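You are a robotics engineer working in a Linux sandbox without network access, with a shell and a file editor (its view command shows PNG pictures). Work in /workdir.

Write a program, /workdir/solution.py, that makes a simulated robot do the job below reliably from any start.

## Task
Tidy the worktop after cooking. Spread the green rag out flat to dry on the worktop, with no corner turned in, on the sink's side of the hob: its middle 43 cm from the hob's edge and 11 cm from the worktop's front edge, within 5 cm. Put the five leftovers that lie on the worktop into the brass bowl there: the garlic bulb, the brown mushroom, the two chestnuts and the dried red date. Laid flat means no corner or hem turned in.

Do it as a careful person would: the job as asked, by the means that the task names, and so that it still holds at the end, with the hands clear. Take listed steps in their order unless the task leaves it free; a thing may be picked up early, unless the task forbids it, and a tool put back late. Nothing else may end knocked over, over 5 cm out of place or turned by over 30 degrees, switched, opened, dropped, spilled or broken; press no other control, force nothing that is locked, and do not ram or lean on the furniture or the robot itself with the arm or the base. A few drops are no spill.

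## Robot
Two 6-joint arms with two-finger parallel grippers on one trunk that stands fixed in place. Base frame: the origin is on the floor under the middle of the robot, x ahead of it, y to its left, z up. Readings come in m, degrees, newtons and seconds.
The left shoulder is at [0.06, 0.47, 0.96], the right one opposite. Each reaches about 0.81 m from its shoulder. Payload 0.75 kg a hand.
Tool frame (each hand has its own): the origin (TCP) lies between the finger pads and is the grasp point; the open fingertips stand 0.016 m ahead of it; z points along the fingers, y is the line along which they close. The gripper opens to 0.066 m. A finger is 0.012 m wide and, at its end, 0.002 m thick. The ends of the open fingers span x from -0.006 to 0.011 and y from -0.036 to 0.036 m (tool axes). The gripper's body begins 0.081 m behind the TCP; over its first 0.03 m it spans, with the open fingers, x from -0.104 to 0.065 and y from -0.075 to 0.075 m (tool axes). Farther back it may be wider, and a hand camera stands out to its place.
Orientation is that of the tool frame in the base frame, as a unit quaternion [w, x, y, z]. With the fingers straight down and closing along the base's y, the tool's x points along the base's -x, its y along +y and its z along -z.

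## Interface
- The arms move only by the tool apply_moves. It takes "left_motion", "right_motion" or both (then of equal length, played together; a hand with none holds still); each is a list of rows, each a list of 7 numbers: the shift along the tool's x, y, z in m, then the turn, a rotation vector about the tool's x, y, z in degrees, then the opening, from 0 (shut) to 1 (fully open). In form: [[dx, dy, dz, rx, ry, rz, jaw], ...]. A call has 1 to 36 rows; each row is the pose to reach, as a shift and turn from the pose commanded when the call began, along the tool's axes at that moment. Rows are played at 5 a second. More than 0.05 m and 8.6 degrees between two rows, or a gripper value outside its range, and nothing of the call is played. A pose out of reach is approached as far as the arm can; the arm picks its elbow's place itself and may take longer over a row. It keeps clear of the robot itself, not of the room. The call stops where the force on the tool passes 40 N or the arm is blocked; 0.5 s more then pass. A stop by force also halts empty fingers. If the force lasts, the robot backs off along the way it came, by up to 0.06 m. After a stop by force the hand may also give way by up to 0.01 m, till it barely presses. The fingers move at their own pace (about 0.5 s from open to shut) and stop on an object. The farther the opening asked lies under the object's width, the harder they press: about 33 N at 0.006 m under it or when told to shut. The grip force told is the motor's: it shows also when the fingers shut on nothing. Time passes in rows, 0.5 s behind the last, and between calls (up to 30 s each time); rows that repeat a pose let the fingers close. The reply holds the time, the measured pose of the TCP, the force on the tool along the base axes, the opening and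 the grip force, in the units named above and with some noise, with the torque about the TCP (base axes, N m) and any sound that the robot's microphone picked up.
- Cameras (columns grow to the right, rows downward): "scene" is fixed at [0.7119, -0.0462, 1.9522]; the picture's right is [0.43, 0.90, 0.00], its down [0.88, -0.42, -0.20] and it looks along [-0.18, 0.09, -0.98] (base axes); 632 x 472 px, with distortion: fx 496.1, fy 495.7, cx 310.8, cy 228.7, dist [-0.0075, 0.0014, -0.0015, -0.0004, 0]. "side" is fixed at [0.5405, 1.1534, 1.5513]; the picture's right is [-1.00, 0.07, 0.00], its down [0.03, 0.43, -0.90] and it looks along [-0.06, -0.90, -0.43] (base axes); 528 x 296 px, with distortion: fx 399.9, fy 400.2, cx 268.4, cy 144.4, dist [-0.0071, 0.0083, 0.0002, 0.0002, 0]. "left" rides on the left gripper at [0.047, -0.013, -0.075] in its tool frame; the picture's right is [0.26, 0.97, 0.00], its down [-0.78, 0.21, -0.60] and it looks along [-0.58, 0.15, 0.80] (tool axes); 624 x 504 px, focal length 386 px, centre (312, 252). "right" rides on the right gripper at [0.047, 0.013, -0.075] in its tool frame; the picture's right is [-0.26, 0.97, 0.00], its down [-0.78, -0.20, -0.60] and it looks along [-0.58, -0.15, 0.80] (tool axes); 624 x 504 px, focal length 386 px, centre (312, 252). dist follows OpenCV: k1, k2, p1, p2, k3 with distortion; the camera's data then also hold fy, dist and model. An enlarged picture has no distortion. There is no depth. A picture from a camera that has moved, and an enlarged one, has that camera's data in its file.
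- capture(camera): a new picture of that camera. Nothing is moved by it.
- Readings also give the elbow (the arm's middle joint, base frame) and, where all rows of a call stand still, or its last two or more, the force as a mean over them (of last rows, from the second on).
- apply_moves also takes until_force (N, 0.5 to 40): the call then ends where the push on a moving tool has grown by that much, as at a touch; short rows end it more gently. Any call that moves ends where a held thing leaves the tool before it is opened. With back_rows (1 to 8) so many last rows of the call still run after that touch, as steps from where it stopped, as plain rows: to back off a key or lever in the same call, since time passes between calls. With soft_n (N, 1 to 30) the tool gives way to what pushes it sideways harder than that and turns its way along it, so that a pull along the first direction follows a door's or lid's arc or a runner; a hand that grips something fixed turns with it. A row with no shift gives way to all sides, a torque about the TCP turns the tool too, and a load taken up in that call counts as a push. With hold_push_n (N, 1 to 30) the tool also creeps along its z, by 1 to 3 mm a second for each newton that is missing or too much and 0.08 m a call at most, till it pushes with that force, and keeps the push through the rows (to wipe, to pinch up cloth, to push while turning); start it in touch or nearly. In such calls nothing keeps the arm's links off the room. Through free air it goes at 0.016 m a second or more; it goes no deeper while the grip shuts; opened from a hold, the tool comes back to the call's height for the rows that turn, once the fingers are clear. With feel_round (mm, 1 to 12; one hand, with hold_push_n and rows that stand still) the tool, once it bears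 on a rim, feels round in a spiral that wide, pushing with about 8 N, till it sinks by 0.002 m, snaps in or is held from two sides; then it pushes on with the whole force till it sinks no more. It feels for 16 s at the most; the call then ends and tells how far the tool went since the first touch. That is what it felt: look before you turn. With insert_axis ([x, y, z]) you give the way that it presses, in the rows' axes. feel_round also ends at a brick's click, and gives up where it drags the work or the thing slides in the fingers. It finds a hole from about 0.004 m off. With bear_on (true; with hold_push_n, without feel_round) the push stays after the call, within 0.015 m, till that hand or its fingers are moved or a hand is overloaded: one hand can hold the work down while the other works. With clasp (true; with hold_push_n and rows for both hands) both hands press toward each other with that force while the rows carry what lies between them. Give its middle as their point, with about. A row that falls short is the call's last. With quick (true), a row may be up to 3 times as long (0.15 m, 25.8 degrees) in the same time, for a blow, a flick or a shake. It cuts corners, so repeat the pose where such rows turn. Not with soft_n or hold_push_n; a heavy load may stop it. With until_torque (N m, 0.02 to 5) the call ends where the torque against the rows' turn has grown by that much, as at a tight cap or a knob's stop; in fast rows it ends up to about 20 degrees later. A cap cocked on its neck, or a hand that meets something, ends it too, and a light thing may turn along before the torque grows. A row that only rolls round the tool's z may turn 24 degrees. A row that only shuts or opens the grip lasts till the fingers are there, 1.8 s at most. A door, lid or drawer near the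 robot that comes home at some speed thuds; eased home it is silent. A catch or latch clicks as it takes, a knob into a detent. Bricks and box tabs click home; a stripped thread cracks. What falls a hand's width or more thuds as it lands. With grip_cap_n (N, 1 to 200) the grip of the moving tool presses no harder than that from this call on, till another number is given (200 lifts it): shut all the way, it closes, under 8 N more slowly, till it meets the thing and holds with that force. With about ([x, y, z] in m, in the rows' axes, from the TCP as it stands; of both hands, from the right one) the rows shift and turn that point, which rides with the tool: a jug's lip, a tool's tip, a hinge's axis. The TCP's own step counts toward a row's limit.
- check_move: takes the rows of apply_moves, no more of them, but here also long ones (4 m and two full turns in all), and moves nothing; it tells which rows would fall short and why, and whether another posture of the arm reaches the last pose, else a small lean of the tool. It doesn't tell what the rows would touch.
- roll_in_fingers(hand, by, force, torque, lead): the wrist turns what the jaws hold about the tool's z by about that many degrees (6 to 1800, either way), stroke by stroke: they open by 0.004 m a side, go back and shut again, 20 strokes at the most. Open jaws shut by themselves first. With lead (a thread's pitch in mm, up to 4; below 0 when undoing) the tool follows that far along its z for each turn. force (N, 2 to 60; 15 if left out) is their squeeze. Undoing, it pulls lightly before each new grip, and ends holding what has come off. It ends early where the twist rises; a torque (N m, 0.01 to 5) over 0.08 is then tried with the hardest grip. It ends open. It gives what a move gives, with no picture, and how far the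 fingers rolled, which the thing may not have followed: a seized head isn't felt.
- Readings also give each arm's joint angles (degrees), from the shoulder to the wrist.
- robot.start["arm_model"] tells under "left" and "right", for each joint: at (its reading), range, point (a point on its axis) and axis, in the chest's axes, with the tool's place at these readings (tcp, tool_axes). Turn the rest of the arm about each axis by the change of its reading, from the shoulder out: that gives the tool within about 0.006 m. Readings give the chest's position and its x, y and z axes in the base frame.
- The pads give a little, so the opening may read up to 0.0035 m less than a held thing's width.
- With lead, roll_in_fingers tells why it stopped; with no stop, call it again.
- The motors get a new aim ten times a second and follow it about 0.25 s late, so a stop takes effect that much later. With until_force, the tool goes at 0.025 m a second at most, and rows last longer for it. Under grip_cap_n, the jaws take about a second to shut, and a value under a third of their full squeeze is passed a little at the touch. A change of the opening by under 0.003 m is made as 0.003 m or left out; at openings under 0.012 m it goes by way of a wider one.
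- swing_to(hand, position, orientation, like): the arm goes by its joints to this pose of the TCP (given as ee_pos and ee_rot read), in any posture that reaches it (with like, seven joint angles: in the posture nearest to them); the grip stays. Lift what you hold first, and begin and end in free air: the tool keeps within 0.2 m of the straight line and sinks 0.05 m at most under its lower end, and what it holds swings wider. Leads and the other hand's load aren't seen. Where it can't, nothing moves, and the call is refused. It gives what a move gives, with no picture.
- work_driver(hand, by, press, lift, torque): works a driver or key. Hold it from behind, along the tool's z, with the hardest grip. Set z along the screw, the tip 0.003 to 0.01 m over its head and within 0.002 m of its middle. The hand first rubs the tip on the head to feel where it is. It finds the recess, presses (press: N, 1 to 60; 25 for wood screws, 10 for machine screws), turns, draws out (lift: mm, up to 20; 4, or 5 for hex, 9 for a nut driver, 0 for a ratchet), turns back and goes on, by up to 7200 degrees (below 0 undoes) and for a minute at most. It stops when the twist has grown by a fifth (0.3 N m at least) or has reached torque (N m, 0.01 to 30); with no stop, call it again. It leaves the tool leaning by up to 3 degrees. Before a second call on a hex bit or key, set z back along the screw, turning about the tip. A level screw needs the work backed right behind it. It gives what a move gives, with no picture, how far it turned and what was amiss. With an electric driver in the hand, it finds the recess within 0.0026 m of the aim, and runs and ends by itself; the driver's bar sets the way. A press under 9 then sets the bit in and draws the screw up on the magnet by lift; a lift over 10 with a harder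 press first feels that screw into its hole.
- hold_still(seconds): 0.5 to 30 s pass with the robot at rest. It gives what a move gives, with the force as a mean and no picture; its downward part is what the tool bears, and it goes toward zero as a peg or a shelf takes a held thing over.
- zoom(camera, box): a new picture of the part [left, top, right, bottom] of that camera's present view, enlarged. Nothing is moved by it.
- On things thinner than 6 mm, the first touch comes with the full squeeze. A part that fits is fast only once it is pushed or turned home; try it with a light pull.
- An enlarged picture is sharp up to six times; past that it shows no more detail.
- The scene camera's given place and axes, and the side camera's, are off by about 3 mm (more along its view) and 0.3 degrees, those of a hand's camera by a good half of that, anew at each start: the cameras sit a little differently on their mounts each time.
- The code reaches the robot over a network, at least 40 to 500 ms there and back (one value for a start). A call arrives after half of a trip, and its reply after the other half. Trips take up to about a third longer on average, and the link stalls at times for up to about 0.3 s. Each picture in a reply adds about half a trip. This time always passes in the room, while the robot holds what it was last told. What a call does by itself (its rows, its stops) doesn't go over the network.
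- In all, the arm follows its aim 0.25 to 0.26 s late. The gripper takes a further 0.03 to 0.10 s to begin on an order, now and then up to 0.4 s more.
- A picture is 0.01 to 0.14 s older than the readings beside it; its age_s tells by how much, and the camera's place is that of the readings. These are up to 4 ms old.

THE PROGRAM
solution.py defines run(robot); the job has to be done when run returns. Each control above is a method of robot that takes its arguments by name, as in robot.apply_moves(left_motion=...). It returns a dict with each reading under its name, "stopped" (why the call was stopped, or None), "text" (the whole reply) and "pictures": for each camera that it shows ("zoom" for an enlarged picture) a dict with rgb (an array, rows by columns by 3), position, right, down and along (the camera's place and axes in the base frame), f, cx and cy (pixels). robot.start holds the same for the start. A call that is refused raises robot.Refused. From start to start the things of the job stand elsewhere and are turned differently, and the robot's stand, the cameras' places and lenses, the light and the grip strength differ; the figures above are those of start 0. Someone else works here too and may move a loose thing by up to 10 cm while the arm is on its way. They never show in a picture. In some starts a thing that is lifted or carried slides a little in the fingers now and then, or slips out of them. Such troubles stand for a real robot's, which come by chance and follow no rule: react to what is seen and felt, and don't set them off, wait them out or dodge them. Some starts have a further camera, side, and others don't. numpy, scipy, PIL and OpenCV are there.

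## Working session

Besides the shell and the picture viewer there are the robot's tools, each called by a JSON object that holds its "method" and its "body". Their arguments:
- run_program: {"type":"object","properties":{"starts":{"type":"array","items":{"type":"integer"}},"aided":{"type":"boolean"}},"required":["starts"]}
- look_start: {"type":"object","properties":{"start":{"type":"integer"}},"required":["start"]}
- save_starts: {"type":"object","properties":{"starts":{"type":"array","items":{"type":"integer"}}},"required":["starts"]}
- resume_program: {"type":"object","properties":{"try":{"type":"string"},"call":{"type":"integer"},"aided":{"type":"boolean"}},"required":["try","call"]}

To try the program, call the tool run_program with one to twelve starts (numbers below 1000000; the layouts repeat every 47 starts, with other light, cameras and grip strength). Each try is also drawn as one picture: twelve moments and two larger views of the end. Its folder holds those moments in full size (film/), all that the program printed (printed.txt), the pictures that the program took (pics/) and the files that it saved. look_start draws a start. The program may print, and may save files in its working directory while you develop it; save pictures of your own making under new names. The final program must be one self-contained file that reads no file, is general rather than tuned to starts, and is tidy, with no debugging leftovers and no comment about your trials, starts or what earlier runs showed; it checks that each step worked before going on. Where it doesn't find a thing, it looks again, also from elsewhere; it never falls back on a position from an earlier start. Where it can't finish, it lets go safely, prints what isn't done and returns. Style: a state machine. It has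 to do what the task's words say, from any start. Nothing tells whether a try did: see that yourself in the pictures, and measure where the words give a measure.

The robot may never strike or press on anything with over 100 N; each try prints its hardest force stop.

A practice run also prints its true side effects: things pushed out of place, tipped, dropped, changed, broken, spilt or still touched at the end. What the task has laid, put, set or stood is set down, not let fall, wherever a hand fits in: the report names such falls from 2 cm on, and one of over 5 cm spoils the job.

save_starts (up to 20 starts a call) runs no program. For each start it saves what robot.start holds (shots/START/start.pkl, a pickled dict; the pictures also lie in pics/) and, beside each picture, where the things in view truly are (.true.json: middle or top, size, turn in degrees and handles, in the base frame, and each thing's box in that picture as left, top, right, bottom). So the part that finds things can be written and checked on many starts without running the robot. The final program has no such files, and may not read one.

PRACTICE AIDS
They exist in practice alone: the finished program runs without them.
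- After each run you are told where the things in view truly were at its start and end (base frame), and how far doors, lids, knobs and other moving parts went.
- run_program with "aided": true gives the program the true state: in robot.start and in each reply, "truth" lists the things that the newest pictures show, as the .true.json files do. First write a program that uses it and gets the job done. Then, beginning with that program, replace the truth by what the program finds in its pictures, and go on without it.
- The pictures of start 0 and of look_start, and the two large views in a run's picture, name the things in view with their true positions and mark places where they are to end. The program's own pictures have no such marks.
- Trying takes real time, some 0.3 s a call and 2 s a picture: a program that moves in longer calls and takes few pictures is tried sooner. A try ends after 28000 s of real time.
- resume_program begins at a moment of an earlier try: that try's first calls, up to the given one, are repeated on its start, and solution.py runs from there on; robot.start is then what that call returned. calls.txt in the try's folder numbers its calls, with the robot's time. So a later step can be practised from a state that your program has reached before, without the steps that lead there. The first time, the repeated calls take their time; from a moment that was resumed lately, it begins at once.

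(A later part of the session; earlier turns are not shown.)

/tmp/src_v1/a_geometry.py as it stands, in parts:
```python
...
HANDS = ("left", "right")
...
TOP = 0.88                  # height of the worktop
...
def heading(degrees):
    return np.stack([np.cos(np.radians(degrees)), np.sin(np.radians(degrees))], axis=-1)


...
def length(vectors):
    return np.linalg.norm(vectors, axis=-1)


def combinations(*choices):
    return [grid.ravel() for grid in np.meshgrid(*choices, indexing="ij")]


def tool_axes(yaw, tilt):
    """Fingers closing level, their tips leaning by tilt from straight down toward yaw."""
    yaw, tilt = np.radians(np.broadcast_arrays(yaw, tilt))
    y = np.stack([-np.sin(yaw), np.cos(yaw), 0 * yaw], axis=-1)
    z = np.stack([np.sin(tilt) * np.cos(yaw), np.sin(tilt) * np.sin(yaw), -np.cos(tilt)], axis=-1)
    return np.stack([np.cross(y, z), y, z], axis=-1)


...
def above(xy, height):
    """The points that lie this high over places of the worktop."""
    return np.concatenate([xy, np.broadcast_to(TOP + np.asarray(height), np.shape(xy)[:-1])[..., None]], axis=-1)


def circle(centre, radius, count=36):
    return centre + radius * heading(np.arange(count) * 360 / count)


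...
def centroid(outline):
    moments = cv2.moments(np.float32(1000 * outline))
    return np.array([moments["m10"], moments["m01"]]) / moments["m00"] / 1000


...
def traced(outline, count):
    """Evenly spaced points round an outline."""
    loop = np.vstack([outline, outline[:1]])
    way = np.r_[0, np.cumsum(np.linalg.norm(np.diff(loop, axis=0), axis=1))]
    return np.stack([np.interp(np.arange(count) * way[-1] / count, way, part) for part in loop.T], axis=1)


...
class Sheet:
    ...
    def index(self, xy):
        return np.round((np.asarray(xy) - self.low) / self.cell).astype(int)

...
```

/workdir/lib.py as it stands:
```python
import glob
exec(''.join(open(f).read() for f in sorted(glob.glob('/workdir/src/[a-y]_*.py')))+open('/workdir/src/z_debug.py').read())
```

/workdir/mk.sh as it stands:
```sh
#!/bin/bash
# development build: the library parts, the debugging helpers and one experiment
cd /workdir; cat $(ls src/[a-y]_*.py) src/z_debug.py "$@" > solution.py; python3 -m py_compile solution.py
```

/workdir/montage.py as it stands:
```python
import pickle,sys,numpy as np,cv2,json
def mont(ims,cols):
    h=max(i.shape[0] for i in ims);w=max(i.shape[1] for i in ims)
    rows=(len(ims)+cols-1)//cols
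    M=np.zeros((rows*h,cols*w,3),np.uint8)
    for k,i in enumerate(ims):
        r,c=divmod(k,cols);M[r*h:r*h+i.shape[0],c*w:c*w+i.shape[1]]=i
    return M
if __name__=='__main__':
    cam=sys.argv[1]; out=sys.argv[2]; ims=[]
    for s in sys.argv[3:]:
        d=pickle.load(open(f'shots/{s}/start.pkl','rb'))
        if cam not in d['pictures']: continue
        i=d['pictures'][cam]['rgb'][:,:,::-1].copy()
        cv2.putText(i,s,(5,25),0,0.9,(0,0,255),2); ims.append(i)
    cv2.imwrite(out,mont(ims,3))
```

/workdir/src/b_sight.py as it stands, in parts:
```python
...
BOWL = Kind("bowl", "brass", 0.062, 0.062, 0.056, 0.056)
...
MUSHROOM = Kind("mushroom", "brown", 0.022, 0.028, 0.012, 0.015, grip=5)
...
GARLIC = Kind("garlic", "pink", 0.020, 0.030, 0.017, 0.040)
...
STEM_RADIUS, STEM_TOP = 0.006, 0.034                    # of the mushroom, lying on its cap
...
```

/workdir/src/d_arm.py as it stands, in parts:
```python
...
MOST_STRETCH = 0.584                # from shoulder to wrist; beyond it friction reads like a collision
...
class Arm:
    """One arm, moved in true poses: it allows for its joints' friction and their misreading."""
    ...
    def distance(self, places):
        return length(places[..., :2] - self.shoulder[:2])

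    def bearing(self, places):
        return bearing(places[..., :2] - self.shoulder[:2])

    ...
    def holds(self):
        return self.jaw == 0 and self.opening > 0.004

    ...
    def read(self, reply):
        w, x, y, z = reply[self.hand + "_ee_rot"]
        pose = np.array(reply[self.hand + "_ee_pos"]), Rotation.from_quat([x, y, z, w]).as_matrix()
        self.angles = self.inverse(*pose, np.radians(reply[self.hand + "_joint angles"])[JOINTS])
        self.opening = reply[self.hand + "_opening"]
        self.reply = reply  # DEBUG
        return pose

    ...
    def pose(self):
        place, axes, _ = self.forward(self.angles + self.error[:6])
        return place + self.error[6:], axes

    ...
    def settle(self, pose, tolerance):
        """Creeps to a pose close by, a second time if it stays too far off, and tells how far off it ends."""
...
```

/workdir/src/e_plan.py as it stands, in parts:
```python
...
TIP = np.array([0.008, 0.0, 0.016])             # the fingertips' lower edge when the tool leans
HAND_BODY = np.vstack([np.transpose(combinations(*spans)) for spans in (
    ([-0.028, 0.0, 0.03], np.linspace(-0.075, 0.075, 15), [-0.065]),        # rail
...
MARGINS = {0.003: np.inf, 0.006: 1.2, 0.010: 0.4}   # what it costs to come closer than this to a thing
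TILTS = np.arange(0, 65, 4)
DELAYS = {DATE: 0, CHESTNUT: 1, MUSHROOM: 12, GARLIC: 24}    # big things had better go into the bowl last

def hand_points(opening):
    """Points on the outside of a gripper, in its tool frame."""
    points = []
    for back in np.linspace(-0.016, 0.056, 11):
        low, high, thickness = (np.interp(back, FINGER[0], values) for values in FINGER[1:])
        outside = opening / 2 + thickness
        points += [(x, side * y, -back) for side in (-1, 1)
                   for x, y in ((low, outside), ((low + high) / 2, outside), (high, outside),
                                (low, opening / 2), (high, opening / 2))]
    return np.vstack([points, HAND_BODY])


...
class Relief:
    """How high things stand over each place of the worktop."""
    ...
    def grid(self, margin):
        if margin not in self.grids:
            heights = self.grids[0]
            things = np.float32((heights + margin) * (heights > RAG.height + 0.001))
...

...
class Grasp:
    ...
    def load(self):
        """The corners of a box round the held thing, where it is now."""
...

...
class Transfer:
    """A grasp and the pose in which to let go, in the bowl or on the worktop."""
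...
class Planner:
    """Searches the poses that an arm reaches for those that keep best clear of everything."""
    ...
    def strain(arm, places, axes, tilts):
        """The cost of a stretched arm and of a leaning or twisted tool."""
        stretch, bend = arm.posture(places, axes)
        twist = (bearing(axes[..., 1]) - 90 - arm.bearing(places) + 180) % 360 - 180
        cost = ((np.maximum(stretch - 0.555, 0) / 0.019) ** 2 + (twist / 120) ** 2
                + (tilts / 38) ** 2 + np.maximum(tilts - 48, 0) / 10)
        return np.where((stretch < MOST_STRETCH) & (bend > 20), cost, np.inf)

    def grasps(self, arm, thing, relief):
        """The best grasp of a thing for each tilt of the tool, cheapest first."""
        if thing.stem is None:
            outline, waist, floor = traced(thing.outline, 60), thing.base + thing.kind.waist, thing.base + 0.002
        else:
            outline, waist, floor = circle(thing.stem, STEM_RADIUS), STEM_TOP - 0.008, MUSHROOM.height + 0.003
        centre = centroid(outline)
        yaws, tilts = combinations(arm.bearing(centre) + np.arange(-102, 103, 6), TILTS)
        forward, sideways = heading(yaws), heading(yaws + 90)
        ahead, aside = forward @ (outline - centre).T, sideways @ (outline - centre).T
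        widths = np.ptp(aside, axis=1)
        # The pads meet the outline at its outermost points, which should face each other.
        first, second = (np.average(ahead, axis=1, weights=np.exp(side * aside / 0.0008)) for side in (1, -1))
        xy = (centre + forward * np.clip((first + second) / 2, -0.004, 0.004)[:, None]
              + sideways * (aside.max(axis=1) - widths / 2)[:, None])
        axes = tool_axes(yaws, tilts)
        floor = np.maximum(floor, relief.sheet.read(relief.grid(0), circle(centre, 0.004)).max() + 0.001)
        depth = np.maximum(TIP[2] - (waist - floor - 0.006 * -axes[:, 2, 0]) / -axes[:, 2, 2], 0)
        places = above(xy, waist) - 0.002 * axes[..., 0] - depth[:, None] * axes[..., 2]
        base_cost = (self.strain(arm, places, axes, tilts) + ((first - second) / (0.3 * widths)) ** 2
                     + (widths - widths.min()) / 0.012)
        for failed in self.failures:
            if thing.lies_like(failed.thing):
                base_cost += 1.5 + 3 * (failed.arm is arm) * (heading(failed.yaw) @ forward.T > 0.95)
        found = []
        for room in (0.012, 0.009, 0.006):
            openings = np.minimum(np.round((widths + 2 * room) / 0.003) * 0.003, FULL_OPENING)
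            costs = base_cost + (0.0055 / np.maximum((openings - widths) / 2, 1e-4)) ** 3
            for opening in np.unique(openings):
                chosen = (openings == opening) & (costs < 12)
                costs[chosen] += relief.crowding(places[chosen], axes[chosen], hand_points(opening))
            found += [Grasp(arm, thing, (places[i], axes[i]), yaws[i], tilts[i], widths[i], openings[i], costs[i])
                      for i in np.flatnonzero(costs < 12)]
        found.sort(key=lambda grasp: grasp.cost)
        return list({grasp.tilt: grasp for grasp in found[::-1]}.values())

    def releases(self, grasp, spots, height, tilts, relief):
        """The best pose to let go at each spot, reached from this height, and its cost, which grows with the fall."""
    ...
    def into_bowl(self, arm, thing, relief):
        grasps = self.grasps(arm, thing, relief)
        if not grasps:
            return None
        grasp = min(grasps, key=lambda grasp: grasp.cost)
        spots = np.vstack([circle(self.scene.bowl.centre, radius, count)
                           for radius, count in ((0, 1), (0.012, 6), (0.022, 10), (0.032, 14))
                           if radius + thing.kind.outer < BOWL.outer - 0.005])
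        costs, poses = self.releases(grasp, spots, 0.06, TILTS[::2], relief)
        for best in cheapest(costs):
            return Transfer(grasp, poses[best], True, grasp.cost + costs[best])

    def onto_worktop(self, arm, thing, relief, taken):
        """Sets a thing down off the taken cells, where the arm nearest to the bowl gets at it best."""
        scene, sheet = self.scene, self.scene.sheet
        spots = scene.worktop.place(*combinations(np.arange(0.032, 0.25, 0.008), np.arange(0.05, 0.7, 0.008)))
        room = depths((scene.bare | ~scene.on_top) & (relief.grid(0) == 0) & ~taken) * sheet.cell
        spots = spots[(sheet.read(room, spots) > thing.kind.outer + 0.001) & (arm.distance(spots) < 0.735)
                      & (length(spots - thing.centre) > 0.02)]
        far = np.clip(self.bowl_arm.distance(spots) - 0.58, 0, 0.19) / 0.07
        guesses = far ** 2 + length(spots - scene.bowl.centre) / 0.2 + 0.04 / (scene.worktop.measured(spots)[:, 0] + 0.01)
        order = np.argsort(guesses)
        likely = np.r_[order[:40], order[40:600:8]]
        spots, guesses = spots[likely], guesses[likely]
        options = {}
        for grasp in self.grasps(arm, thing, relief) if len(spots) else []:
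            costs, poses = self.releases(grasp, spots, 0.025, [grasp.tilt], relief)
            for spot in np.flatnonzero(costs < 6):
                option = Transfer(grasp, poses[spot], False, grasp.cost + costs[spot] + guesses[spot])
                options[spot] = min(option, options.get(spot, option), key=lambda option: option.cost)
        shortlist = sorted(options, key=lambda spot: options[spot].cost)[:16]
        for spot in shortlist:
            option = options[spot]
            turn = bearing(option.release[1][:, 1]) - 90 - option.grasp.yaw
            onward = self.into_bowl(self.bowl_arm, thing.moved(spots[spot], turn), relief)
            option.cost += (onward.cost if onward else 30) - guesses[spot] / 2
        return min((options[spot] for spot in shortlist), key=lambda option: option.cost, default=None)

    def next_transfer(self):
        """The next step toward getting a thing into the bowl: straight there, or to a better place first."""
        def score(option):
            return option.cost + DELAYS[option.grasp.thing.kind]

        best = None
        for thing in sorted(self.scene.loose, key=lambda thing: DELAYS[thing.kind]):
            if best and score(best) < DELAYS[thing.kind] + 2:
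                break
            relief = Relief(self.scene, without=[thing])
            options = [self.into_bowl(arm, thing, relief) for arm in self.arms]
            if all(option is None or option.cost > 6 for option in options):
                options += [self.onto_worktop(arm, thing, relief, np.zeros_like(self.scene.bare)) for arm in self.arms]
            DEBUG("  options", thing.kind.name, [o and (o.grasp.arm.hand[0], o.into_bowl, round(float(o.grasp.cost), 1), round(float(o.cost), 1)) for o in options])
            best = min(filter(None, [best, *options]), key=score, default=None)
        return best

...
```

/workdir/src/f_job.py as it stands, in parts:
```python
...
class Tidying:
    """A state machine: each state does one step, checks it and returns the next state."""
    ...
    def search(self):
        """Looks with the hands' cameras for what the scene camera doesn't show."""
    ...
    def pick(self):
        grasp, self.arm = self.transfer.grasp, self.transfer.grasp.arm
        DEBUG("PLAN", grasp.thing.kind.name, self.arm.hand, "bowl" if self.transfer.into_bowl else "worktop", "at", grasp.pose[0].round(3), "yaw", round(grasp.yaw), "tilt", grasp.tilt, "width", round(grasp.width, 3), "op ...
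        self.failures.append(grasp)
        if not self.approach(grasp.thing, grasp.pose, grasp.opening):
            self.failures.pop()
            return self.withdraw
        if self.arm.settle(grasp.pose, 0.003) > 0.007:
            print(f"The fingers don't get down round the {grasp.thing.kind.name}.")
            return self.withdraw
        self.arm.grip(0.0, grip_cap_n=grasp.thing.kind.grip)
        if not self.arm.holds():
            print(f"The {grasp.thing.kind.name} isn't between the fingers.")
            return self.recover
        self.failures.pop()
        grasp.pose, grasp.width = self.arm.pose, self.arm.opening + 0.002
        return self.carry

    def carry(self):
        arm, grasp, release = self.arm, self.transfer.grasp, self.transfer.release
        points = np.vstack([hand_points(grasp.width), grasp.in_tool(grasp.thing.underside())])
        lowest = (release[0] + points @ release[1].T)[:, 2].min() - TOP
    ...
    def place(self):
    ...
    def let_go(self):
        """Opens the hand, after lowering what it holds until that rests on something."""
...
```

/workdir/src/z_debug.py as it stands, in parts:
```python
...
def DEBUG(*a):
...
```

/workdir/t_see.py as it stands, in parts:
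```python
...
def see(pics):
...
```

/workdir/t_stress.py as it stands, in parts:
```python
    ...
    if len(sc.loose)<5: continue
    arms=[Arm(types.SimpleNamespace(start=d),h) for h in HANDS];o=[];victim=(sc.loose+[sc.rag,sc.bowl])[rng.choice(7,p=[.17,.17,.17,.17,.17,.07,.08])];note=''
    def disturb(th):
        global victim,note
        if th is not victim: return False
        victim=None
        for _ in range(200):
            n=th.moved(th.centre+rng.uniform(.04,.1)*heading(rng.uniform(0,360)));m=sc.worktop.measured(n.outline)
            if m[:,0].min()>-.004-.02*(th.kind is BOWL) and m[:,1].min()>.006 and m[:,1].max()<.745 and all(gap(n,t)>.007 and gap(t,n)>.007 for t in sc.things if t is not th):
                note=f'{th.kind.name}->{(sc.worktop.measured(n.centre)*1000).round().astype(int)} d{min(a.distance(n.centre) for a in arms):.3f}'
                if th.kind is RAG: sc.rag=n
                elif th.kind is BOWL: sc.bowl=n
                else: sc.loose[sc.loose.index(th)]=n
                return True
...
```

```bash
cd /workdir && python3 - <<'E'
p='src/e_plan.py';s=open(p).read()
s=s.replace('''        outside = opening / 2 + thickness
        points += [(x, side * y, -back) for side in (-1, 1)
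                   for x, y in ((low, outside), ((low + high) / 2, outside), (high, outside),
                                (low, opening / 2), (high, opening / 2))]
''','''        points += [(x, side * (opening / 2 + out * thickness), -back) for side in (-1, 1)
                   for x, out in ((low, 0), (low, 1), ((low + high) / 2, 1), (high, 1), (high, 0.5), (high, 0))]
''')
s=s.replace('''HAND_BODY = np''','''# Where on the pads a thing's waist may lie, and what it costs to hold it that near their ends.
HOLDS = np.array([[0.002, 0.0, 0.001], [0.003, 0.0, 0.0045], [0.004, 0.0, 0.008], [0.002, 0.0, 0.011]])
HOLD_COSTS = np.array([0.0, 0.3, 0.8, 2.5])
HAND_BODY = np''')
a=s.index("        if thing.stem is None:\n            outline");b=s.index("        for failed in self.failures:")
s=s[:a]+'''        if thing.stem is None:
            outline, waist, floor = traced(thing.outline, 60), thing.base + thing.kind.waist, thing.base
        else:
            outline, waist, floor = circle(thing.stem, STEM_RADIUS), STEM_TOP - 0.007, MUSHROOM.height + 0.002
        centre = centroid(outline)
        floor = max(floor, relief.sheet.read(relief.grid(0), circle(centre, 0.004)).max()) + 0.0005
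        yaws, tilts, holds = combinations(arm.bearing(centre) + np.arange(-102, 103, 6), TILTS, range(len(HOLDS)))
        forward, sideways = heading(yaws), heading(yaws + 90)
        ahead, aside = forward @ (outline - centre).T, sideways @ (outline - centre).T
        widths = np.ptp(aside, axis=1)
        # The pads meet the outline at its outermost points, which should face each other.
        first, second = (np.average(ahead, axis=1, weights=np.exp(side * aside / 0.0008)) for side in (1, -1))
        xy = (centre + forward * np.clip((first + second) / 2, -0.004, 0.004)[:, None]
              + sideways * (aside.max(axis=1) - widths / 2)[:, None])
        axes = tool_axes(yaws, tilts)
        places = above(xy, waist) - np.einsum("nij,nj->ni", axes, HOLDS[holds])
        rise = np.maximum(TOP + floor - (places + axes @ TIP)[:, 2], 0)
        places[:, 2] += rise
        base_cost = (self.strain(arm, places, axes, tilts) + HOLD_COSTS[holds] + (rise / 0.0012) ** 2
                     + ((first - second) / (0.3 * widths)) ** 2 + (widths - widths.min()) / 0.012)
'''+s[b:]
s=s.replace("costs < 12","costs < MOST_COST").replace("TILTS = np.arange(0, 65, 4)\n","MOST_COST = 16                                      # of a grasp that is still tried\nTILTS = np.arange(0, 65, 4)\n")
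s=s.replace('''        spots = np.vstack([circle(self.scene.bowl.centre, radius, count)
                           for radius, count in ((0, 1), (0.012, 6), (0.022, 10), (0.032, 14))
                           if radius + thing.kind.outer < BOWL.outer - 0.005])
        costs, poses = self.releases(grasp, spots, 0.06, TILTS[::2], relief)
''','''        centre, widest = self.scene.bowl.centre, min(BOWL.outer - 0.006 - thing.kind.outer, 0.032)
        spots = np.vstack([circle(centre, share * widest, count) for share, count in ((0, 1), (0.4, 6), (0.75, 10), (1, 14))])
        costs, poses = self.releases(grasp, spots, 0.06, TILTS[::2], relief)
        if thing.kind is MUSHROOM:      # it has to leave room for the garlic
            costs += (widest - length(spots - centre)) / 0.006
''')
s=s.replace("option.cost > 6 for option in options","option.cost > 7 for option in options")
open(p,'w').write(s)
p='src/f_job.py';s=open(p).read()
s=s.replace("if self.arm.settle(grasp.pose, 0.003) > 0.007:","if self.arm.settle(grasp.pose, 0.002) > 0.007:")
open(p,'w').write(s)
E
(timeout 560 python3 t_plan.py 0 1 2 5 9 13 14 16 18 25 28 > /tmp/p1.txt 2>&1 & timeout 560 python3 t_plan.py 26 30 34 36 40 42 43 > /tmp/p2.txt 2>&1; wait); cat /tmp/p1.txt /tmp/p2.txt | sed 's/press\[[^]]*\] //; s/ sh\[0 0\]//' | cut -c1-280;  timeout 200 python3 t_stress.py 0 0 143 149 162 | grep -v '^   ' | cut -c1-200
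```

```text
0 [0.01 0.01] 8s m:lw t36 s55 c9 @[ 32 338] | rag t36 | d:rB t0 s-2 c3 h10 | c:rB t44 s63 c6 h24 | c:rB t52 s82 c13 h29 | m:rB t36 s63 c5 h25 | g:rB t20 s53 c5 h43
1 [-0.  0.] 7s m:lw t36 s58 c9 @[ 32 330] | rag t32 | d:rB t0 s-15 c3 h11 | c:rB t44 s57 c6 h25 | c:rB t52 s79 c11 h28 | m:rB t40 s57 c5 h28 | g:rB t12 s66 c5 h40
2 [ 0.01 -0.1 ] 3s m:rw t40 s74 c8 @[ 56 114] | rag t40 sh[-10   0] | d:rB t4 s-49 c3 h10 | c:rB t24 s51 c4 h25 | c:rB t36 s50 c5 h24 | m:rB t12 s-18 c4 h35 | g:rB t8 s56 c4 h39
5 [ 0. -0.] 8s m:rw t40 s62 c7 @[ 64 114] | rag t36 | d:rB t0 s-9 c3 h10 | c:rB t44 s58 c5 h24 | c:rB t52 s81 c10 h28 | m:rB t4 s47 c4 h35 | g:rB t16 s54 c4 h41
9 [ 0.   -0.04] 8s m:rw t52 s74 c10 @[120 146] | rag t40 | d:rB t0 s-25 c3 h10 | c:rB t40 s63 c5 h25 | c:rB t48 s58 c7 h19 | m:rB t16 s51 c4 h32 | g:rB t28 s75 c6 h38
13 [ 0.05 -0.04] 6s m:lw t48 s55 c11 @[ 32 330] | rag t40 | d:rB t0 s21 c3 h11 | c:rB t44 s56 c6 h24 | c:rB t52 s74 c10 h29 | m:rB t40 s58 c5 h26 | g:rB t28 s-2 c5 h39
14 [ 0.05 -0.05] 9s m:rw t52 s75 c11 @[ 64 114] | rag t40 | d:rB t0 s13 c3 h11 | c:rB t40 s57 c5 h24 | c:rB t52 s63 c8 h27 | m:rB t8 s53 c4 h33 | g:rB t24 s55 c5 h37
16 [0.01 0.05] 7s m:lw t24 s52 c11 @[ 32 338] | rag t28 | d:rB t0 s15 c4 h18 | c:rB t52 s79 c9 h24 | c:lB t0 s40 c12 h34 | m:lB t24 s57 c6 h40 | g:rB t40 s58 c6 h48
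18 [0.   0.05] 7s m:lw t32 s60 c11 @[ 32 330] | rag t28 | d:rB t0 s14 c4 h12 | c:rB t52 s80 c9 h25 | c:lB t0 s34 c16 h42 | m:lB t24 s55 c6 h42 | g:rB t16 s48 c6 h47
25 [ 0.05 -0.  ] 9s m:lw t44 s62 c12 @[ 32 338] | rag t40 | d:rB t0 s37 c4 h15 | c:rB t52 s69 c8 h18 | c:lw t28 s51 c17 @[ 32 426] | c:rB t52 s84 c11 h29 | m:rB t52 s64 c7 h37 | g:rB t40 s67 c7 h45
28 [0. 0.] 11s m:rw t40 s66 c8 @[ 48 122] | rag t36 | d:rB t4 s-20 c3 h10 | c:rB t48 s53 c6 h25 | c:lw t28 s11 c12 @[ 32 354] | c:rB t44 s56 c9 h29 | m:rB t4 s43 c4 h35 | g:rB t8 s52 c5 h40
26 [0.05 0.  ] 10s m:lw t44 s46 c11 @[ 32 330] | rag t40 | d:rB t0 s36 c4 h15 | c:rB t52 s67 c8 h20 | c:lw t28 s49 c17 @[ 32 418] | c:rB t52 s78 c11 h29 | m:rB t48 s67 c7 h37 | g:rB t20 s55 c5 h42
30 [0.05 0.  ] 14s m:rw t40 s79 c9 @[ 72 122] | rag t40 | d:rB t0 s32 c4 h16 | c:rB t52 s66 c8 h22 | c:lw t36 s31 c14 @[ 32 362] | c:rB t44 s80 c9 h28 | m:rB t16 s55 c4 h36 | g:rB t36 s59 c8 h43
34 [ 0.06 -0.05] 7s m:rw t56 s75 c13 @[ 72 114] | rag t40 | d:rB t0 s25 c4 h11 | c:rB t44 s56 c6 h26 | c:rB t52 s72 c9 h29 | m:rB t12 s58 c4 h35 | g:rB t12 s24 c5 h43
36 [0.05 0.01] 11s m:lw t44 s59 c11 @[ 32 330] | rag t40 | d:rB t0 s38 c4 h15 | c:rB t52 s72 c8 h25 | m:rB t48 s73 c6 h27 | c:lw t40 s24 c17 @[ 32 338] | c:rB t48 s63 c12 h29 | g:rB t16 s55 c5 h40
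40 [0.01 0.06] 8s m:lw t28 s57 c13 @[ 32 330] | rag t28 | d:rB t0 s23 c4 h16 | c:lB t4 s25 c11 h32 | c:lB t4 s57 c14 h40 | m:lB t24 s52 c7 h51 | g:rB t16 s49 c6 h54
42 [0.05 0.  ] 10s m:lw t52 s81 c15 @[ 32 330] | rag t40 | d:rB t0 s32 c4 h15 | c:rB t52 s69 c8 h19 | c:lw t28 s45 c16 @[ 32 418] | c:rB t52 s77 c11 h28 | m:rB t48 s66 c7 h35 | g:rB t12 s58 c6 h39
43 [-0.  0.] 7s rag t36 | d:rB t0 s-13 c3 h10 | c:rB t44 s57 c5 h25 | c:rB t52 s81 c9 h28 | m:rB t44 s69 c9 h36 | g:rB t4 s58 c5 h41
143 43 [-0.  0.] bowl->[ 84 229] d0.610 rag d:rB1h16 c:rB2h28 c:rB5h28 g:rB1h31 !! STUCK
149 14 [ 0.05 -0.05] mushroom->[ 99 338] d0.695 d:rB1h11 c:rB3h27 c:rB4h28 g:rB1h28 !! ORDER ORDER ORDER ORDER ORDER STUCK
162 25 [ 0.05 -0.  ] mushroom->[118 321] d0.736 rag d:rB1h15 c:rB4h28 c:lw2 c:rB5h28 g:rB2h30 !! STUCK
```

```bash
cd /workdir && cat > t_margin.py <<'E'
from lib import *
import lib,sys,types
from t_see import see
lib.DEBUG=lambda *a:None
for s in sys.argv[1:]:
    d=pickle.load(open(f'shots/{s}/start.pkl','rb'));sc=see([d['pictures']['scene']]);sc.gathered=[];sc.heap=sc.heap[:0]
    arms=[Arm(types.SimpleNamespace(start=d),h) for h in HANDS];o=[]
    for th in [t for t in sc.loose if t.kind in (MUSHROOM,GARLIC)]:
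        R=Relief(sc,without=[th]);m=None
        for e in np.arange(0,.031,.003):
            for a in arms: a.error[6:]=-e*np.r_[heading(a.bearing(th.centre)),0]
            if not any(Planner(sc,arms,[]).grasps(a,th,R) for a in arms): m=e;break
        if m is not None: o.append(f'{th.kind.name[0]}{m*1000:.0f}')
    if o: print(s,*o,end=' | ',flush=True)
E
(timeout 560 python3 t_margin.py $(seq 0 23) > /tmp/p1.txt 2>&1 & timeout 560 python3 t_margin.py $(seq 24 46) > /tmp/p2.txt 2>&1; wait); cat /tmp/p1.txt /tmp/p2.txt
```

```text
9 m30 g24 | 14 m27 | 29 m30 | 34 m15 | 42 m18 | 43 m18 | 
```

```bash
cd /workdir && python3 - <<'E'
p='src/e_plan.py';s=open(p).read()
s=s.replace('''        """The cost of a stretched arm and of a leaning or twisted tool."""''','''        """The cost of a stretched arm, a straight wrist and a leaning or twisted tool."""''')
s=s.replace('''        cost = ((np.maximum(stretch - 0.555, 0) / 0.019) ** 2 + (twist / 120) ** 2
                + (tilts / 38) ** 2 + np.maximum(tilts - 48, 0) / 10)
        return np.where((stretch < MOST_STRETCH) & (bend > 20), cost, np.inf)
''','''        cost = ((np.maximum(stretch - 0.555, 0) / 0.019) ** 2 + np.maximum(22 - bend, 0) / 3 + (twist / 120) ** 2
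                + (tilts / 38) ** 2 + np.maximum(tilts - 48, 0) / 10)
        return np.where((stretch < MOST_STRETCH) & (bend > 14), cost, np.inf)
''')
s=s.replace("TILTS = np.arange(0, 65, 4)","TILTS = np.r_[0:48:4, 48:65:2]").replace("TILTS[::2], relief","np.arange(0, 65, 8), relief")
s=s.replace("MOST_COST = 16","MOST_COST = 18").replace("np.flatnonzero(costs < 6)","np.flatnonzero(costs < 8)")
open(p,'w').write(s)
p='t_stress.py';s=open(p).read()
s=s.replace("rng.uniform(.04,.1)","rng.uniform(.07,.1)").replace("p=[.17,.17,.17,.17,.17,.07,.08]","p=[.08,.42,.12,.12,.2,.03,.03]")
open(p,'w').write(s)
E
(timeout 570 python3 t_stress.py 1000 70 > /tmp/s1.txt 2>&1 & timeout 570 python3 t_stress.py 1100 70 > /tmp/s2.txt 2>&1; wait); cat /tmp/s1.txt /tmp/s2.txt | wc -l;  cat /tmp/s1.txt /tmp/s2.txt | grep '!!\|Error' | sed 's/\( ORDER\)\+/ ORDER/' | cut -c1-200
```

```text
112
1035 9 [ 0.   -0.04] mushroom->[234 345] d0.777 rag d:rB1h10 c:rB2h24 c:rB3h28 g:rB3h28 !! STUCK
1123 12 [ 0.01 -0.1 ] mushroom->[196 440] d0.777 rag d:rB1h10 c:rB2h27 c:rB2h28 g:rB1h26 !! STUCK
```

```bash
cd /workdir/runs && for r in 012_start183 013_start236; do grep -v '^   locate\|^still\|options' $r/debug.txt | grep -A7 STOPPED | sed 's/| TEXT.*right_ee_pos: \(\[[^]]*\]\).*right_opening/| \1 opening/; s/ways.*J3/J3/' | cut -c1-190 | grep -v '^SURVEY' | head -20; done
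```

```text
STOPPED stopped in row 9 (right hand): the held thing left the tool; the commanded pose is now the measured one | [0.5874, -0.0137, 0.9609] opening: 0.0129 ; right_finger_force: 0.2 ; right_
STATE recover
STATE carry
move right 10 t 120.8 miss mm [-1.3  3.1  3.3] J3 51.0 minJ5 34.0 F [-1.4, -4.9, 3.7] jaw 0.0 12.6
STATE recover
grip right 0.012 t 122.8 jaw 0.012 0.1
STATE withdraw
move right 7 t 125.1 miss mm [ 2.1 -0.3  5.9] J3 51.0 minJ5 35.0 F [-2.2, -4.0, -8.8] jaw 0.012 0.1
--
STOPPED stopped in row 4 (right hand): the held thing left the tool; the commanded pose is now the measured one | [0.559, -0.0133, 0.9482] opening: 0.0 ; right_finger_force: 13.5 ; right_joi
STATE recover
grip right 0.012 t 278.2 jaw 0.012 0.1
STATE withdraw
move right 6 t 280.3 miss mm [-1.4  0.6  8.2] J3 49.0 minJ5 51.0 F [-1.2, -2.3, -8.4] jaw 0.012 0.1
move right 15 t 284.2 miss mm [-0.6 -4.2  0. ] J3 100.0 minJ5 54.0 F [9.3, 9.8, 5.5] jaw 0.012 0.1
STATE survey
  [142 capture]
--
STOPPED stopped in row 6 (right hand): the held thing left the tool; the commanded pose is now the measured one | [0.5776, -0.0215, 0.9632] opening: 0.0097 ; right_finger_force: 0.2 ; right_
STATE recover
STOPPED stopped in row 7 (right hand): the held thing left the tool; the commanded pose is now the measured one | [0.5541, -0.0037, 0.9353] opening: 0.0 ; right_finger_force: 26.1 ; right_jo
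STATE recover
grip right 0.012 t 108.7 jaw 0.0121 0.0
STATE withdraw
move right 6 t 110.6 miss mm [ 0.1  0.2 12.5] J3 43.0 minJ5 54.0 F [16.2, 15.1, -0.7] jaw 0.0121 0.0
move right 15 t 114.4 miss mm [-2.4 -0.8  1.3] J3 99.0 minJ5 57.0 F [9.4, 10.6, 5.2] jaw 0.0121 0.0
STATE survey
  [63 capture]
```

```bash
cd /workdir && python3 - <<'E'
p='src/d_arm.py';s=open(p).read()
s=s.replace("return self.jaw == 0 and self.opening > 0.004","return self.jaw == 0 and self.opening > 0.004 and self.squeeze > 1.5")
s=s.replace('''        self.opening = reply[self.hand + "_opening"]
''','''        self.opening, self.squeeze = reply[self.hand + "_opening"], reply[self.hand + "_finger_force"]
''')
open(p,'w').write(s)
p='src/f_job.py';s=open(p).read()
s=s.replace('''            return self.carry
        self.let_go()
''','''            return self.carry
        if transfer and self.arm.jaw == 0 and length(self.arm.pose[0][:2] - self.scene.bowl.centre) < BOWL.outer:
            self.delivered[transfer.grasp.thing.kind] += 1
        self.let_go()
''')
open(p,'w').write(s)
E
grep -h "^grip .* 0.0 t" runs/01[123]_*/debug.txt | awk '$7>0.004{print $8}' | sort -n | sed -n '1,4p;$p' | tr '\n' ' '; grep -h "^move" runs/01[123]_*/debug.txt | awk '{print $(NF-1), $NF}' | awk '$1>0.004 && $2>0.6 && $2<4' | head
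cat > /tmp/exp_far.py <<'E'

_decide = Tidying.decide
def _far(self):
    if getattr(self, "_did", 0): return _decide(self)
    self._did = 1
    P = Planner(self.scene, self.arms, []); arm = self.arms[0]
    th = [t for t in self.scene.loose if t.kind is MUSHROOM][0]; R = Relief(self.scene, without=[th])
    spots = self.scene.worktop.place(*combinations(np.arange(0.09, 0.16, 0.003), np.arange(0.29, 0.4, 0.003)))
    spots = spots[(length(spots - self.scene.bowl.centre) > 0.095) & (arm.distance(spots) > 0.75) & (arm.distance(spots) < 0.766)]
    best = None
    for g in P.grasps(arm, th, R):
        costs, poses = P.releases(g, spots, 0.025, [g.tilt], R)
        for i in np.flatnonzero(costs < 14):
            sc = arm.distance(spots[i]) - 0.1 * length(spots[i] - self.scene.bowl.centre)
            if best is None or sc > best[0]: best = sc, Transfer(g, poses[i], False, costs[i]), spots[i]
    DEBUG("FAR", best[2], arm.distance(best[2]))
    self.transfer = best[1]
    return self.pick
Tidying.decide = _far
E
./mk.sh /tmp/exp_far.py
```

```text
3.1 3.6 3.7 4.8 14.6 0.0109 3.3
0.0109 3.7
0.0109 3.5
```

{"method": "run_program", "body": {"starts": [14,25], "aided": true}}

```text
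start 14: the program ran to its end; ended at 282 s after 168 calls; force stops 0; side effects: garlic bulb was let fall 2 cm into its place; chestnut was let fall 2 cm into its place; picture: runs/014_start14/film.png
truly, at the start (base frame, m): green rag middle [0.61, 0.249, 0.881], its own corners [[0.545, 0.309, 0.881], [0.578, 0.166, 0.881], [0.675, 0.19, 0.881], [0.641, 0.331, 0.881]], 100% lying open; worktop top [0.69, -0.15, 0.88], turned -90.0 degrees; dried jujube middle [0.535, -0.325, 0.888], turned -90.0 degrees; brass bowl middle [0.565, -0.164, 0.908], turned -90.0 degrees; garlic bulb middle [0.659, -0.333, 0.898], turned 17.0 degrees; shiitake mushroom middle [0.626, 0.003, 0.897], turned 136.0 degrees; chestnut middle [0.535, 0.025, 0.89], turned -90.0 degrees; chestnut middle [0.535, 0.08, 0.89], turned -90.0 degrees
truly, at the end (base frame, m): green rag middle [0.627, 0.064, 0.881], its own corners [[0.563, 0.126, 0.881], [0.593, -0.019, 0.881], [0.69, 0.002, 0.881], [0.66, 0.146, 0.881]], 100% lying open; worktop top [0.69, -0.15, 0.88], turned -90.0 degrees; dried jujube middle [0.573, -0.149, 0.892], turned -45.0 degrees; brass bowl middle [0.565, -0.164, 0.908], turned -90.0 degrees; garlic bulb middle [0.552, -0.158, 0.923], turned 57.0 degrees; shiitake mushroom middle [0.588, -0.163, 0.916], turned 147.0 degrees; chestnut middle [0.548, -0.163, 0.894], turned -90.0 degrees; chestnut middle [0.573, -0.179, 0.894], turned -81.0 degrees
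truly, parts that move: top kitchen drawer slides from 0 (shut) to 400 (open) mm: 0 at the start, 0 to 0 on the way, 0 at the end; tap lever turns from 0 (shut) to 55 (open) degrees: 0 at the start, 0 to 0 on the way, 0 at the end
The rag is laid out and the leftovers are in the bowl.

start 25: the program ran to its end; ended at 240 s after 146 calls; force stops 0; side effects: shiitake mushroom was let fall 2 cm into its place; picture: runs/014_start25/film.png
truly, at the start (base frame, m): green rag middle [0.61, 0.299, 0.881], its own corners [[0.545, 0.359, 0.881], [0.578, 0.216, 0.881], [0.675, 0.239, 0.881], [0.641, 0.381, 0.881]], 100% lying open; worktop top [0.69, -0.1, 0.88], turned -90.0 degrees; dried jujube middle [0.535, -0.275, 0.888], turned -90.0 degrees; brass bowl middle [0.565, -0.114, 0.908], turned -90.0 degrees; garlic bulb middle [0.677, -0.192, 0.898], turned 72.0 degrees; shiitake mushroom middle [0.611, 0.052, 0.897], turned 157.0 degrees; chestnut middle [0.535, 0.075, 0.89], turned -90.0 degrees; chestnut middle [0.535, 0.13, 0.89], turned -90.0 degrees
truly, at the end (base frame, m): green rag middle [0.633, 0.116, 0.881], its own corners [[0.577, 0.186, 0.881], [0.589, 0.037, 0.881], [0.688, 0.047, 0.881], [0.675, 0.193, 0.881]], 100% lying open; worktop top [0.69, -0.1, 0.88], turned -90.0 degrees; dried jujube middle [0.563, -0.104, 0.892], turned -25.0 degrees; brass bowl middle [0.565, -0.114, 0.908], turned -90.0 degrees; garlic bulb middle [0.553, -0.098, 0.915], turned 41.0 degrees; shiitake mushroom middle [0.54, -0.088, 0.946], turned 179.0 degrees; chestnut middle [0.542, -0.126, 0.895], turned -44.0 degrees; chestnut middle [0.584, -0.099, 0.898], turned -27.0 degrees
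truly, parts that move: top kitchen drawer slides from 0 (shut) to 400 (open) mm: 0 at the start, 0 to 0 on the way, 0 at the end; tap lever turns from 0 (shut) to 55 (open) degrees: 0 at the start, 0 to 0 on the way, 0 at the end
The rag is laid out and the leftovers are in the bowl.
```

```bash
cd /workdir/runs && for s in 14 25; do echo == $s; grep -v '^   locate\|^move\|^  \[\|^STATE\|^still\|^look\|^grip\|^TRUTH' 014_start$s/debug.txt | sed 's/rag (array(\(\[[^]]*\]\)).*dtype=float32)) bowl \[[^]]*\]/\1/' | grep -v 'options date\|settle\|miss\|SURVEY.*in: \[.m\|options chest' | cut -c1-175 | sed -n '2,40p' | grep -v "SURVEY [5-9]"; done; cd ..; python3 t_rel.py 014
```

```text
== 14
FAR [ 0.60811156 -0.06384282] 0.7648409928890051
PLAN mushroom left worktop at [0.619 0.004 0.914] yaw -70 tilt 64 width 0.012 open 0.036 cost 8.0 10.0 release [ 0.604 -0.06   0.922] tilt 64.0
SURVEY 1 [0.087, 0.637] [('date', 0.531, -0.329), ('mushroom', 0.607, -0.065), ('chestnut', 0.529, 0.075), ('chestnut', 0.529, 0.021), ('garlic', 0.652, -0.338)] in: []
PLAN mushroom right worktop at [ 0.598 -0.063  0.914] yaw -11 tilt 60 width 0.012 open 0.036 cost 10.3 18.7 release [ 0.577 -0.336  0.915] tilt 60.0
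SURVEY 2 [0.087, 0.637] [('date', 0.531, -0.328), ('mushroom', 0.581, -0.339), ('chestnut', 0.529, 0.075), ('chestnut', 0.529, 0.021), ('garlic', 0.652, -0.338)] in: []
PLAN slide left [0.582 0.233 0.901] [0.604 0.032 0.901] tilt 40.0
SURVEY 3 [0.094, 0.588] [('date', 0.531, -0.328), ('mushroom', 0.581, -0.339), ('chestnut', 0.529, 0.075), ('chestnut', 0.529, 0.021), ('garlic', 0.652, -0.338)] in: []
PLAN slide left [0.598 0.187 0.901] [0.613 0.034 0.901] tilt 44.0
SURVEY 4 [0.097, 0.569] [('date', 0.531, -0.328), ('mushroom', 0.581, -0.339), ('chestnut', 0.529, 0.075), ('chestnut', 0.529, 0.021), ('garlic', 0.652, -0.338)] in: []
PLAN slide left [0.611 0.17  0.901] [0.623 0.033 0.901] tilt 48.0
PLAN slide left [0.611 0.097 0.901] [0.624 0.042 0.901] tilt 48.0
PLAN date right bowl at [ 0.535 -0.329  0.896] yaw -1 tilt 0 width 0.021 open 0.045 cost 1.1 3.4 release [ 0.567 -0.156  0.909] tilt 24.0
PLAN chestnut right bowl at [0.528 0.022 0.898] yaw 46 tilt 44 width 0.03 open 0.054 cost 2.6 5.5 release [ 0.562 -0.164  0.925] tilt 24.0
PLAN chestnut right bowl at [0.528 0.076 0.897] yaw 49 tilt 54 width 0.03 open 0.054 cost 4.6 8.2 release [ 0.562 -0.164  0.925] tilt 24.0
  options mushroom [None, ('r', True, 0.9, 4.0)]
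PLAN mushroom right bowl at [ 0.584 -0.338  0.915] yaw 14 tilt 8 width 0.012 open 0.036 cost 0.9 4.0 release [ 0.581 -0.181  0.947] tilt 24.0
  options garlic [None, ('r', True, 1.3, 5.6)]
PLAN garlic right bowl at [ 0.651 -0.336  0.899] yaw -11 tilt 24 width 0.052 open 0.066 cost 1.3 5.6 release [ 0.548 -0.167  0.948] tilt 16.0
rag corner gaps [2.9 1.8 4.  3.7] [0.1   0.149]
== 25
FAR [ 0.62785626 -0.0413558 ] 0.7641632580309816
PLAN mushroom left worktop at [0.613 0.055 0.914] yaw -79 tilt 64 width 0.012 open 0.036 cost 6.3 9.4 release [ 0.623 -0.038  0.915] tilt 64.0
SURVEY 1 [0.087, 0.64 ] [('date', 0.538, -0.275), ('mushroom', 0.632, -0.04), ('chestnut', 0.538, 0.128), ('chestnut', 0.537, 0.073), ('garlic', 0.679, -0.196)] in: []
PLAN slide left [0.603 0.277 0.901] [0.62  0.07  0.901] tilt 40.0
SURVEY 2 [0.11, 0.47] [('date', 0.538, -0.275), ('mushroom', 0.632, -0.04), ('chestnut', 0.538, 0.128), ('chestnut', 0.537, 0.073), ('garlic', 0.679, -0.196)] in: []
PLAN slide left [0.623 0.108 0.901] [0.621 0.07  0.901] tilt 40.0
SURVEY 3 [0.11 , 0.458] [('date', 0.538, -0.276), ('mushroom', 0.632, -0.04), ('chestnut', 0.538, 0.128), ('chestnut', 0.537, 0.073), ('garlic', 0.679, -0.196)] in: []
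PLAN date right bowl at [ 0.541 -0.276  0.896] yaw -2 tilt 0 width 0.021 open 0.045 cost 1.1 4.2 release [ 0.567 -0.115  0.915] tilt 24.0
SURVEY 4 [0.11 , 0.458] [('mushroom', 0.632, -0.04), ('chestnut', 0.538, 0.128), ('chestnut', 0.537, 0.073), ('garlic', 0.679, -0.196)] in: []
PLAN chestnut right bowl at [0.536 0.074 0.897] yaw 49 tilt 50 width 0.03 open 0.054 cost 3.6 7.1 release [ 0.568 -0.111  0.924] tilt 24.0
PLAN chestnut left worktop at [0.538 0.126 0.898] yaw -54 tilt 40 width 0.03 open 0.054 cost 2.2 12.6 release [0.559 0.009 0.899] tilt 40.0
PLAN chestnut right bowl at [0.551 0.012 0.897] yaw 8 tilt 52 width 0.032 open 0.057 cost 3.9 7.5 release [ 0.572 -0.107  0.927] tilt 32.0
  options mushroom [('l', True, 10.4, 20.9), None, ('l', False, 10.4, 23.2), None]
  options garlic [None, ('r', True, 1.8, 5.4)]
PLAN garlic right bowl at [ 0.678 -0.195  0.899] yaw 48 tilt 40 width 0.05 open 0.066 cost 1.8 5.4 release [ 0.567 -0.113  0.93 ] tilt 24.0
  options mushroom [('l', True, 10.4, 22.7), None, ('l', False, 10.4, 24.3), None]
PLAN mushroom left bowl at [ 0.628 -0.036  0.914] yaw -48 tilt 64 width 0.012 open 0.03 cost 10.4 22.7 release [ 0.547 -0.088  0.983] tilt 64.0
rag corner gaps [2.2 2.  3.5 3. ] [0.1   0.149]
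miss/fall/final height
date -1/7/12 -1/14/12
chestnut1 0/23/14 -1/20/16
chestnut2 -1/21/14 1/23/20
mushroom 1/17/34 1/20/66
garlic 1/25/43 -1/16/35
```

```bash
cd /workdir && cat > t_slide.py <<'E'
import re,glob,sys,numpy as np
for f in sorted(sum([glob.glob(f'runs/{p}*/debug.txt') for p in sys.argv[1:]],[])):
    L=open(f).read().split('\n');o=[];rag=None
    for i,l in enumerate(L):
        m=re.match(r'SURVEY \d+ rag \(array\(\[(.*?)\]',l)
        if m:
            rag=np.array(m[1].split(','),float)
            if o and o[-1].endswith('->'): o[-1]+=f'{(rag[1]-.43)*1000:.0f}'
        if l.startswith('PLAN slide'): tilt=l.split()[-1][:-2]+l.split()[2][0]
        if l.startswith('press miss'): pm=l[12:-1].split()[-1];F1=re.search(r'F \[.*, (.*?)\]',L[i-1])[1]
        if l.startswith('slide miss'): F=re.search(r'F \[.*, (.*?)\]',L[i-1])[1];o.append(f't{tilt} z{pm}/{l[12:-1].split()[-1]} F{F1}/{F} ->')
    print(f[5:-10],' | '.join(o))
E
python3 t_slide.py 011 012 013 014; grep -A12 'PLAN slide' runs/014_start14/debug.txt | grep -v '^   locate\|^still\|^  \[' | head -8 | cut -c1-220
```

```text
011_start149 t36l z-1.8/-2.1 F13.2/-0.5 ->0
012_start148 t36l z-2.6/-3.6 F9.9/1.1 ->0
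012_start157 t28l z-0.4/-1.2 F13.0/0.9 ->-2
012_start158 t28l z-0.9/-0.4 F11.8/0.1 ->1
012_start160 t32l z-4.4/-4.5 F7.9/-0.1 ->0
012_start172 t36l z-2.6/-1.9 F11.9/1.6 ->4
012_start177 t40l z-1.9/-1.8 F9.6/1.2 ->29 | t40l z-2.1/-1.7 F9.9/-0.3 ->3
012_start181 t28l z-3.5/-1.9 F9.0/0.0 ->3
012_start183 t40l z-2.9/-3.2 F11.1/-0.4 ->1
012_start184 t36l z-1.8/-1.9 F11.5/0.8 ->0
013_start235 t32l z-2./-1.3 F11.7/-1.3 ->5
013_start236 t36l z-1.9/-1.8 F10.5/0.7 ->2
013_start237 t40l z-0.8/-0.8 F11.4/0.4 ->53 | t48r z-1.8/-2. F10.9/-3.0 ->-1
013_start238 t32l z-1.7/-1.8 F12.9/-0.6 ->1
013_start239 t36l z-2.4/-3. F10.4/-2.2 ->2
013_start240 t36l z-0./-1.2 F11.7/0.7 ->2
013_start241 t36l z-3.3/-2.7 F9.5/1.4 ->1
013_start244 t36l z-2.7/-3.8 F11.4/-0.9 ->0
013_start248 t40l z-3.6/-3.9 F10.6/1.7 ->23 | t48l z-3.7/-2.9 F6.1/1.7 ->16
013_start249 t40l z-2.8/-2.8 F10.7/-0.7 ->7
013_start260 t40l z-2.9/-2.1 F8.9/-0.2 ->0
013_start261 t40l z-2./-1.9 F10.6/0.5 ->16 | t48l z-1.8/-1.5 F8.9/1.3 ->4
014_start14 t40l z-5.4/-3.7 F9.5/-2.2 ->158 | t44l z-5.4/-4.1 F9.8/-1.2 ->139 | t48l z-6./-5.6 F7.9/0.6 ->56 | t48l z-5.6/-5.3 F7.1/0.4 ->22
014_start25 t40l z-3.7/-2.7 F10.4/0.6 ->40 | t40l z-3.1/-3. F8.1/-0.1 ->28
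PLAN slide left [0.582 0.233 0.901] [0.604 0.032 0.901] tilt 40.0
move left 13 t 68.4 miss mm [-1.3 -0.5 -1.4] ways [-1  1 -1  1 -1 -1] travel [-24.2  29.7  -5.7   0.3 -63.5 -18.6] excess [-0.12 -0.03 -0.09  0.06 -0.23 -0.28] J3 95.0 minJ5 29.0 F [-15.7, 6.6, -0.7] jaw 0.0502 0.1
look left [0.5561 0.2417 0.9653] surprise mm [-2.9 -0.5 -1. ] deg [ 0.1 -0.1 -0.1]
move left 8 t 71.0 miss mm [0.2 0.1 0.5] ways [-1  1 -1  1 -1 -1] travel [-0.3  8.  -1.5  0.2 -6.9 -0.7] excess [-0.01  0.05 -0.08  0.14  0.1  -0.28] J3 93.0 minJ5 22.0 F [-15.5, 7.0, 1.7] jaw 0.0502 0.1
move left 6 t 72.8 miss mm [-0.5 -0.2  3.6] ways [-1  1  1  1 -1 -1] travel [-0.   2.1  0.2  1.  -2.4 -1. ] excess [ 0.04  0.51 -0.17 -0.67  0.1   0.54] J3 93.0 minJ5 19.0 F [2.4, -0.8, 9.5] jaw 0.0502 0.0
press miss [-0.5 -0.2 -5.4]
move left 27 t 78.8 miss mm [ 0.1 -0.4  5.3] ways [ 1  1 -1  1  1 -1] travel [ 15.   25.9 -47.8  -3.3  21.9   4.4] excess [-0.08  0.37  0.17  0.18 -0.25 -0.35] J3 46.0 minJ5 20.0 F [-25.7, 23.9, -2.2] jaw 0.0502 0.2
slide miss [ 0.1 -0.4 -3.7]
```

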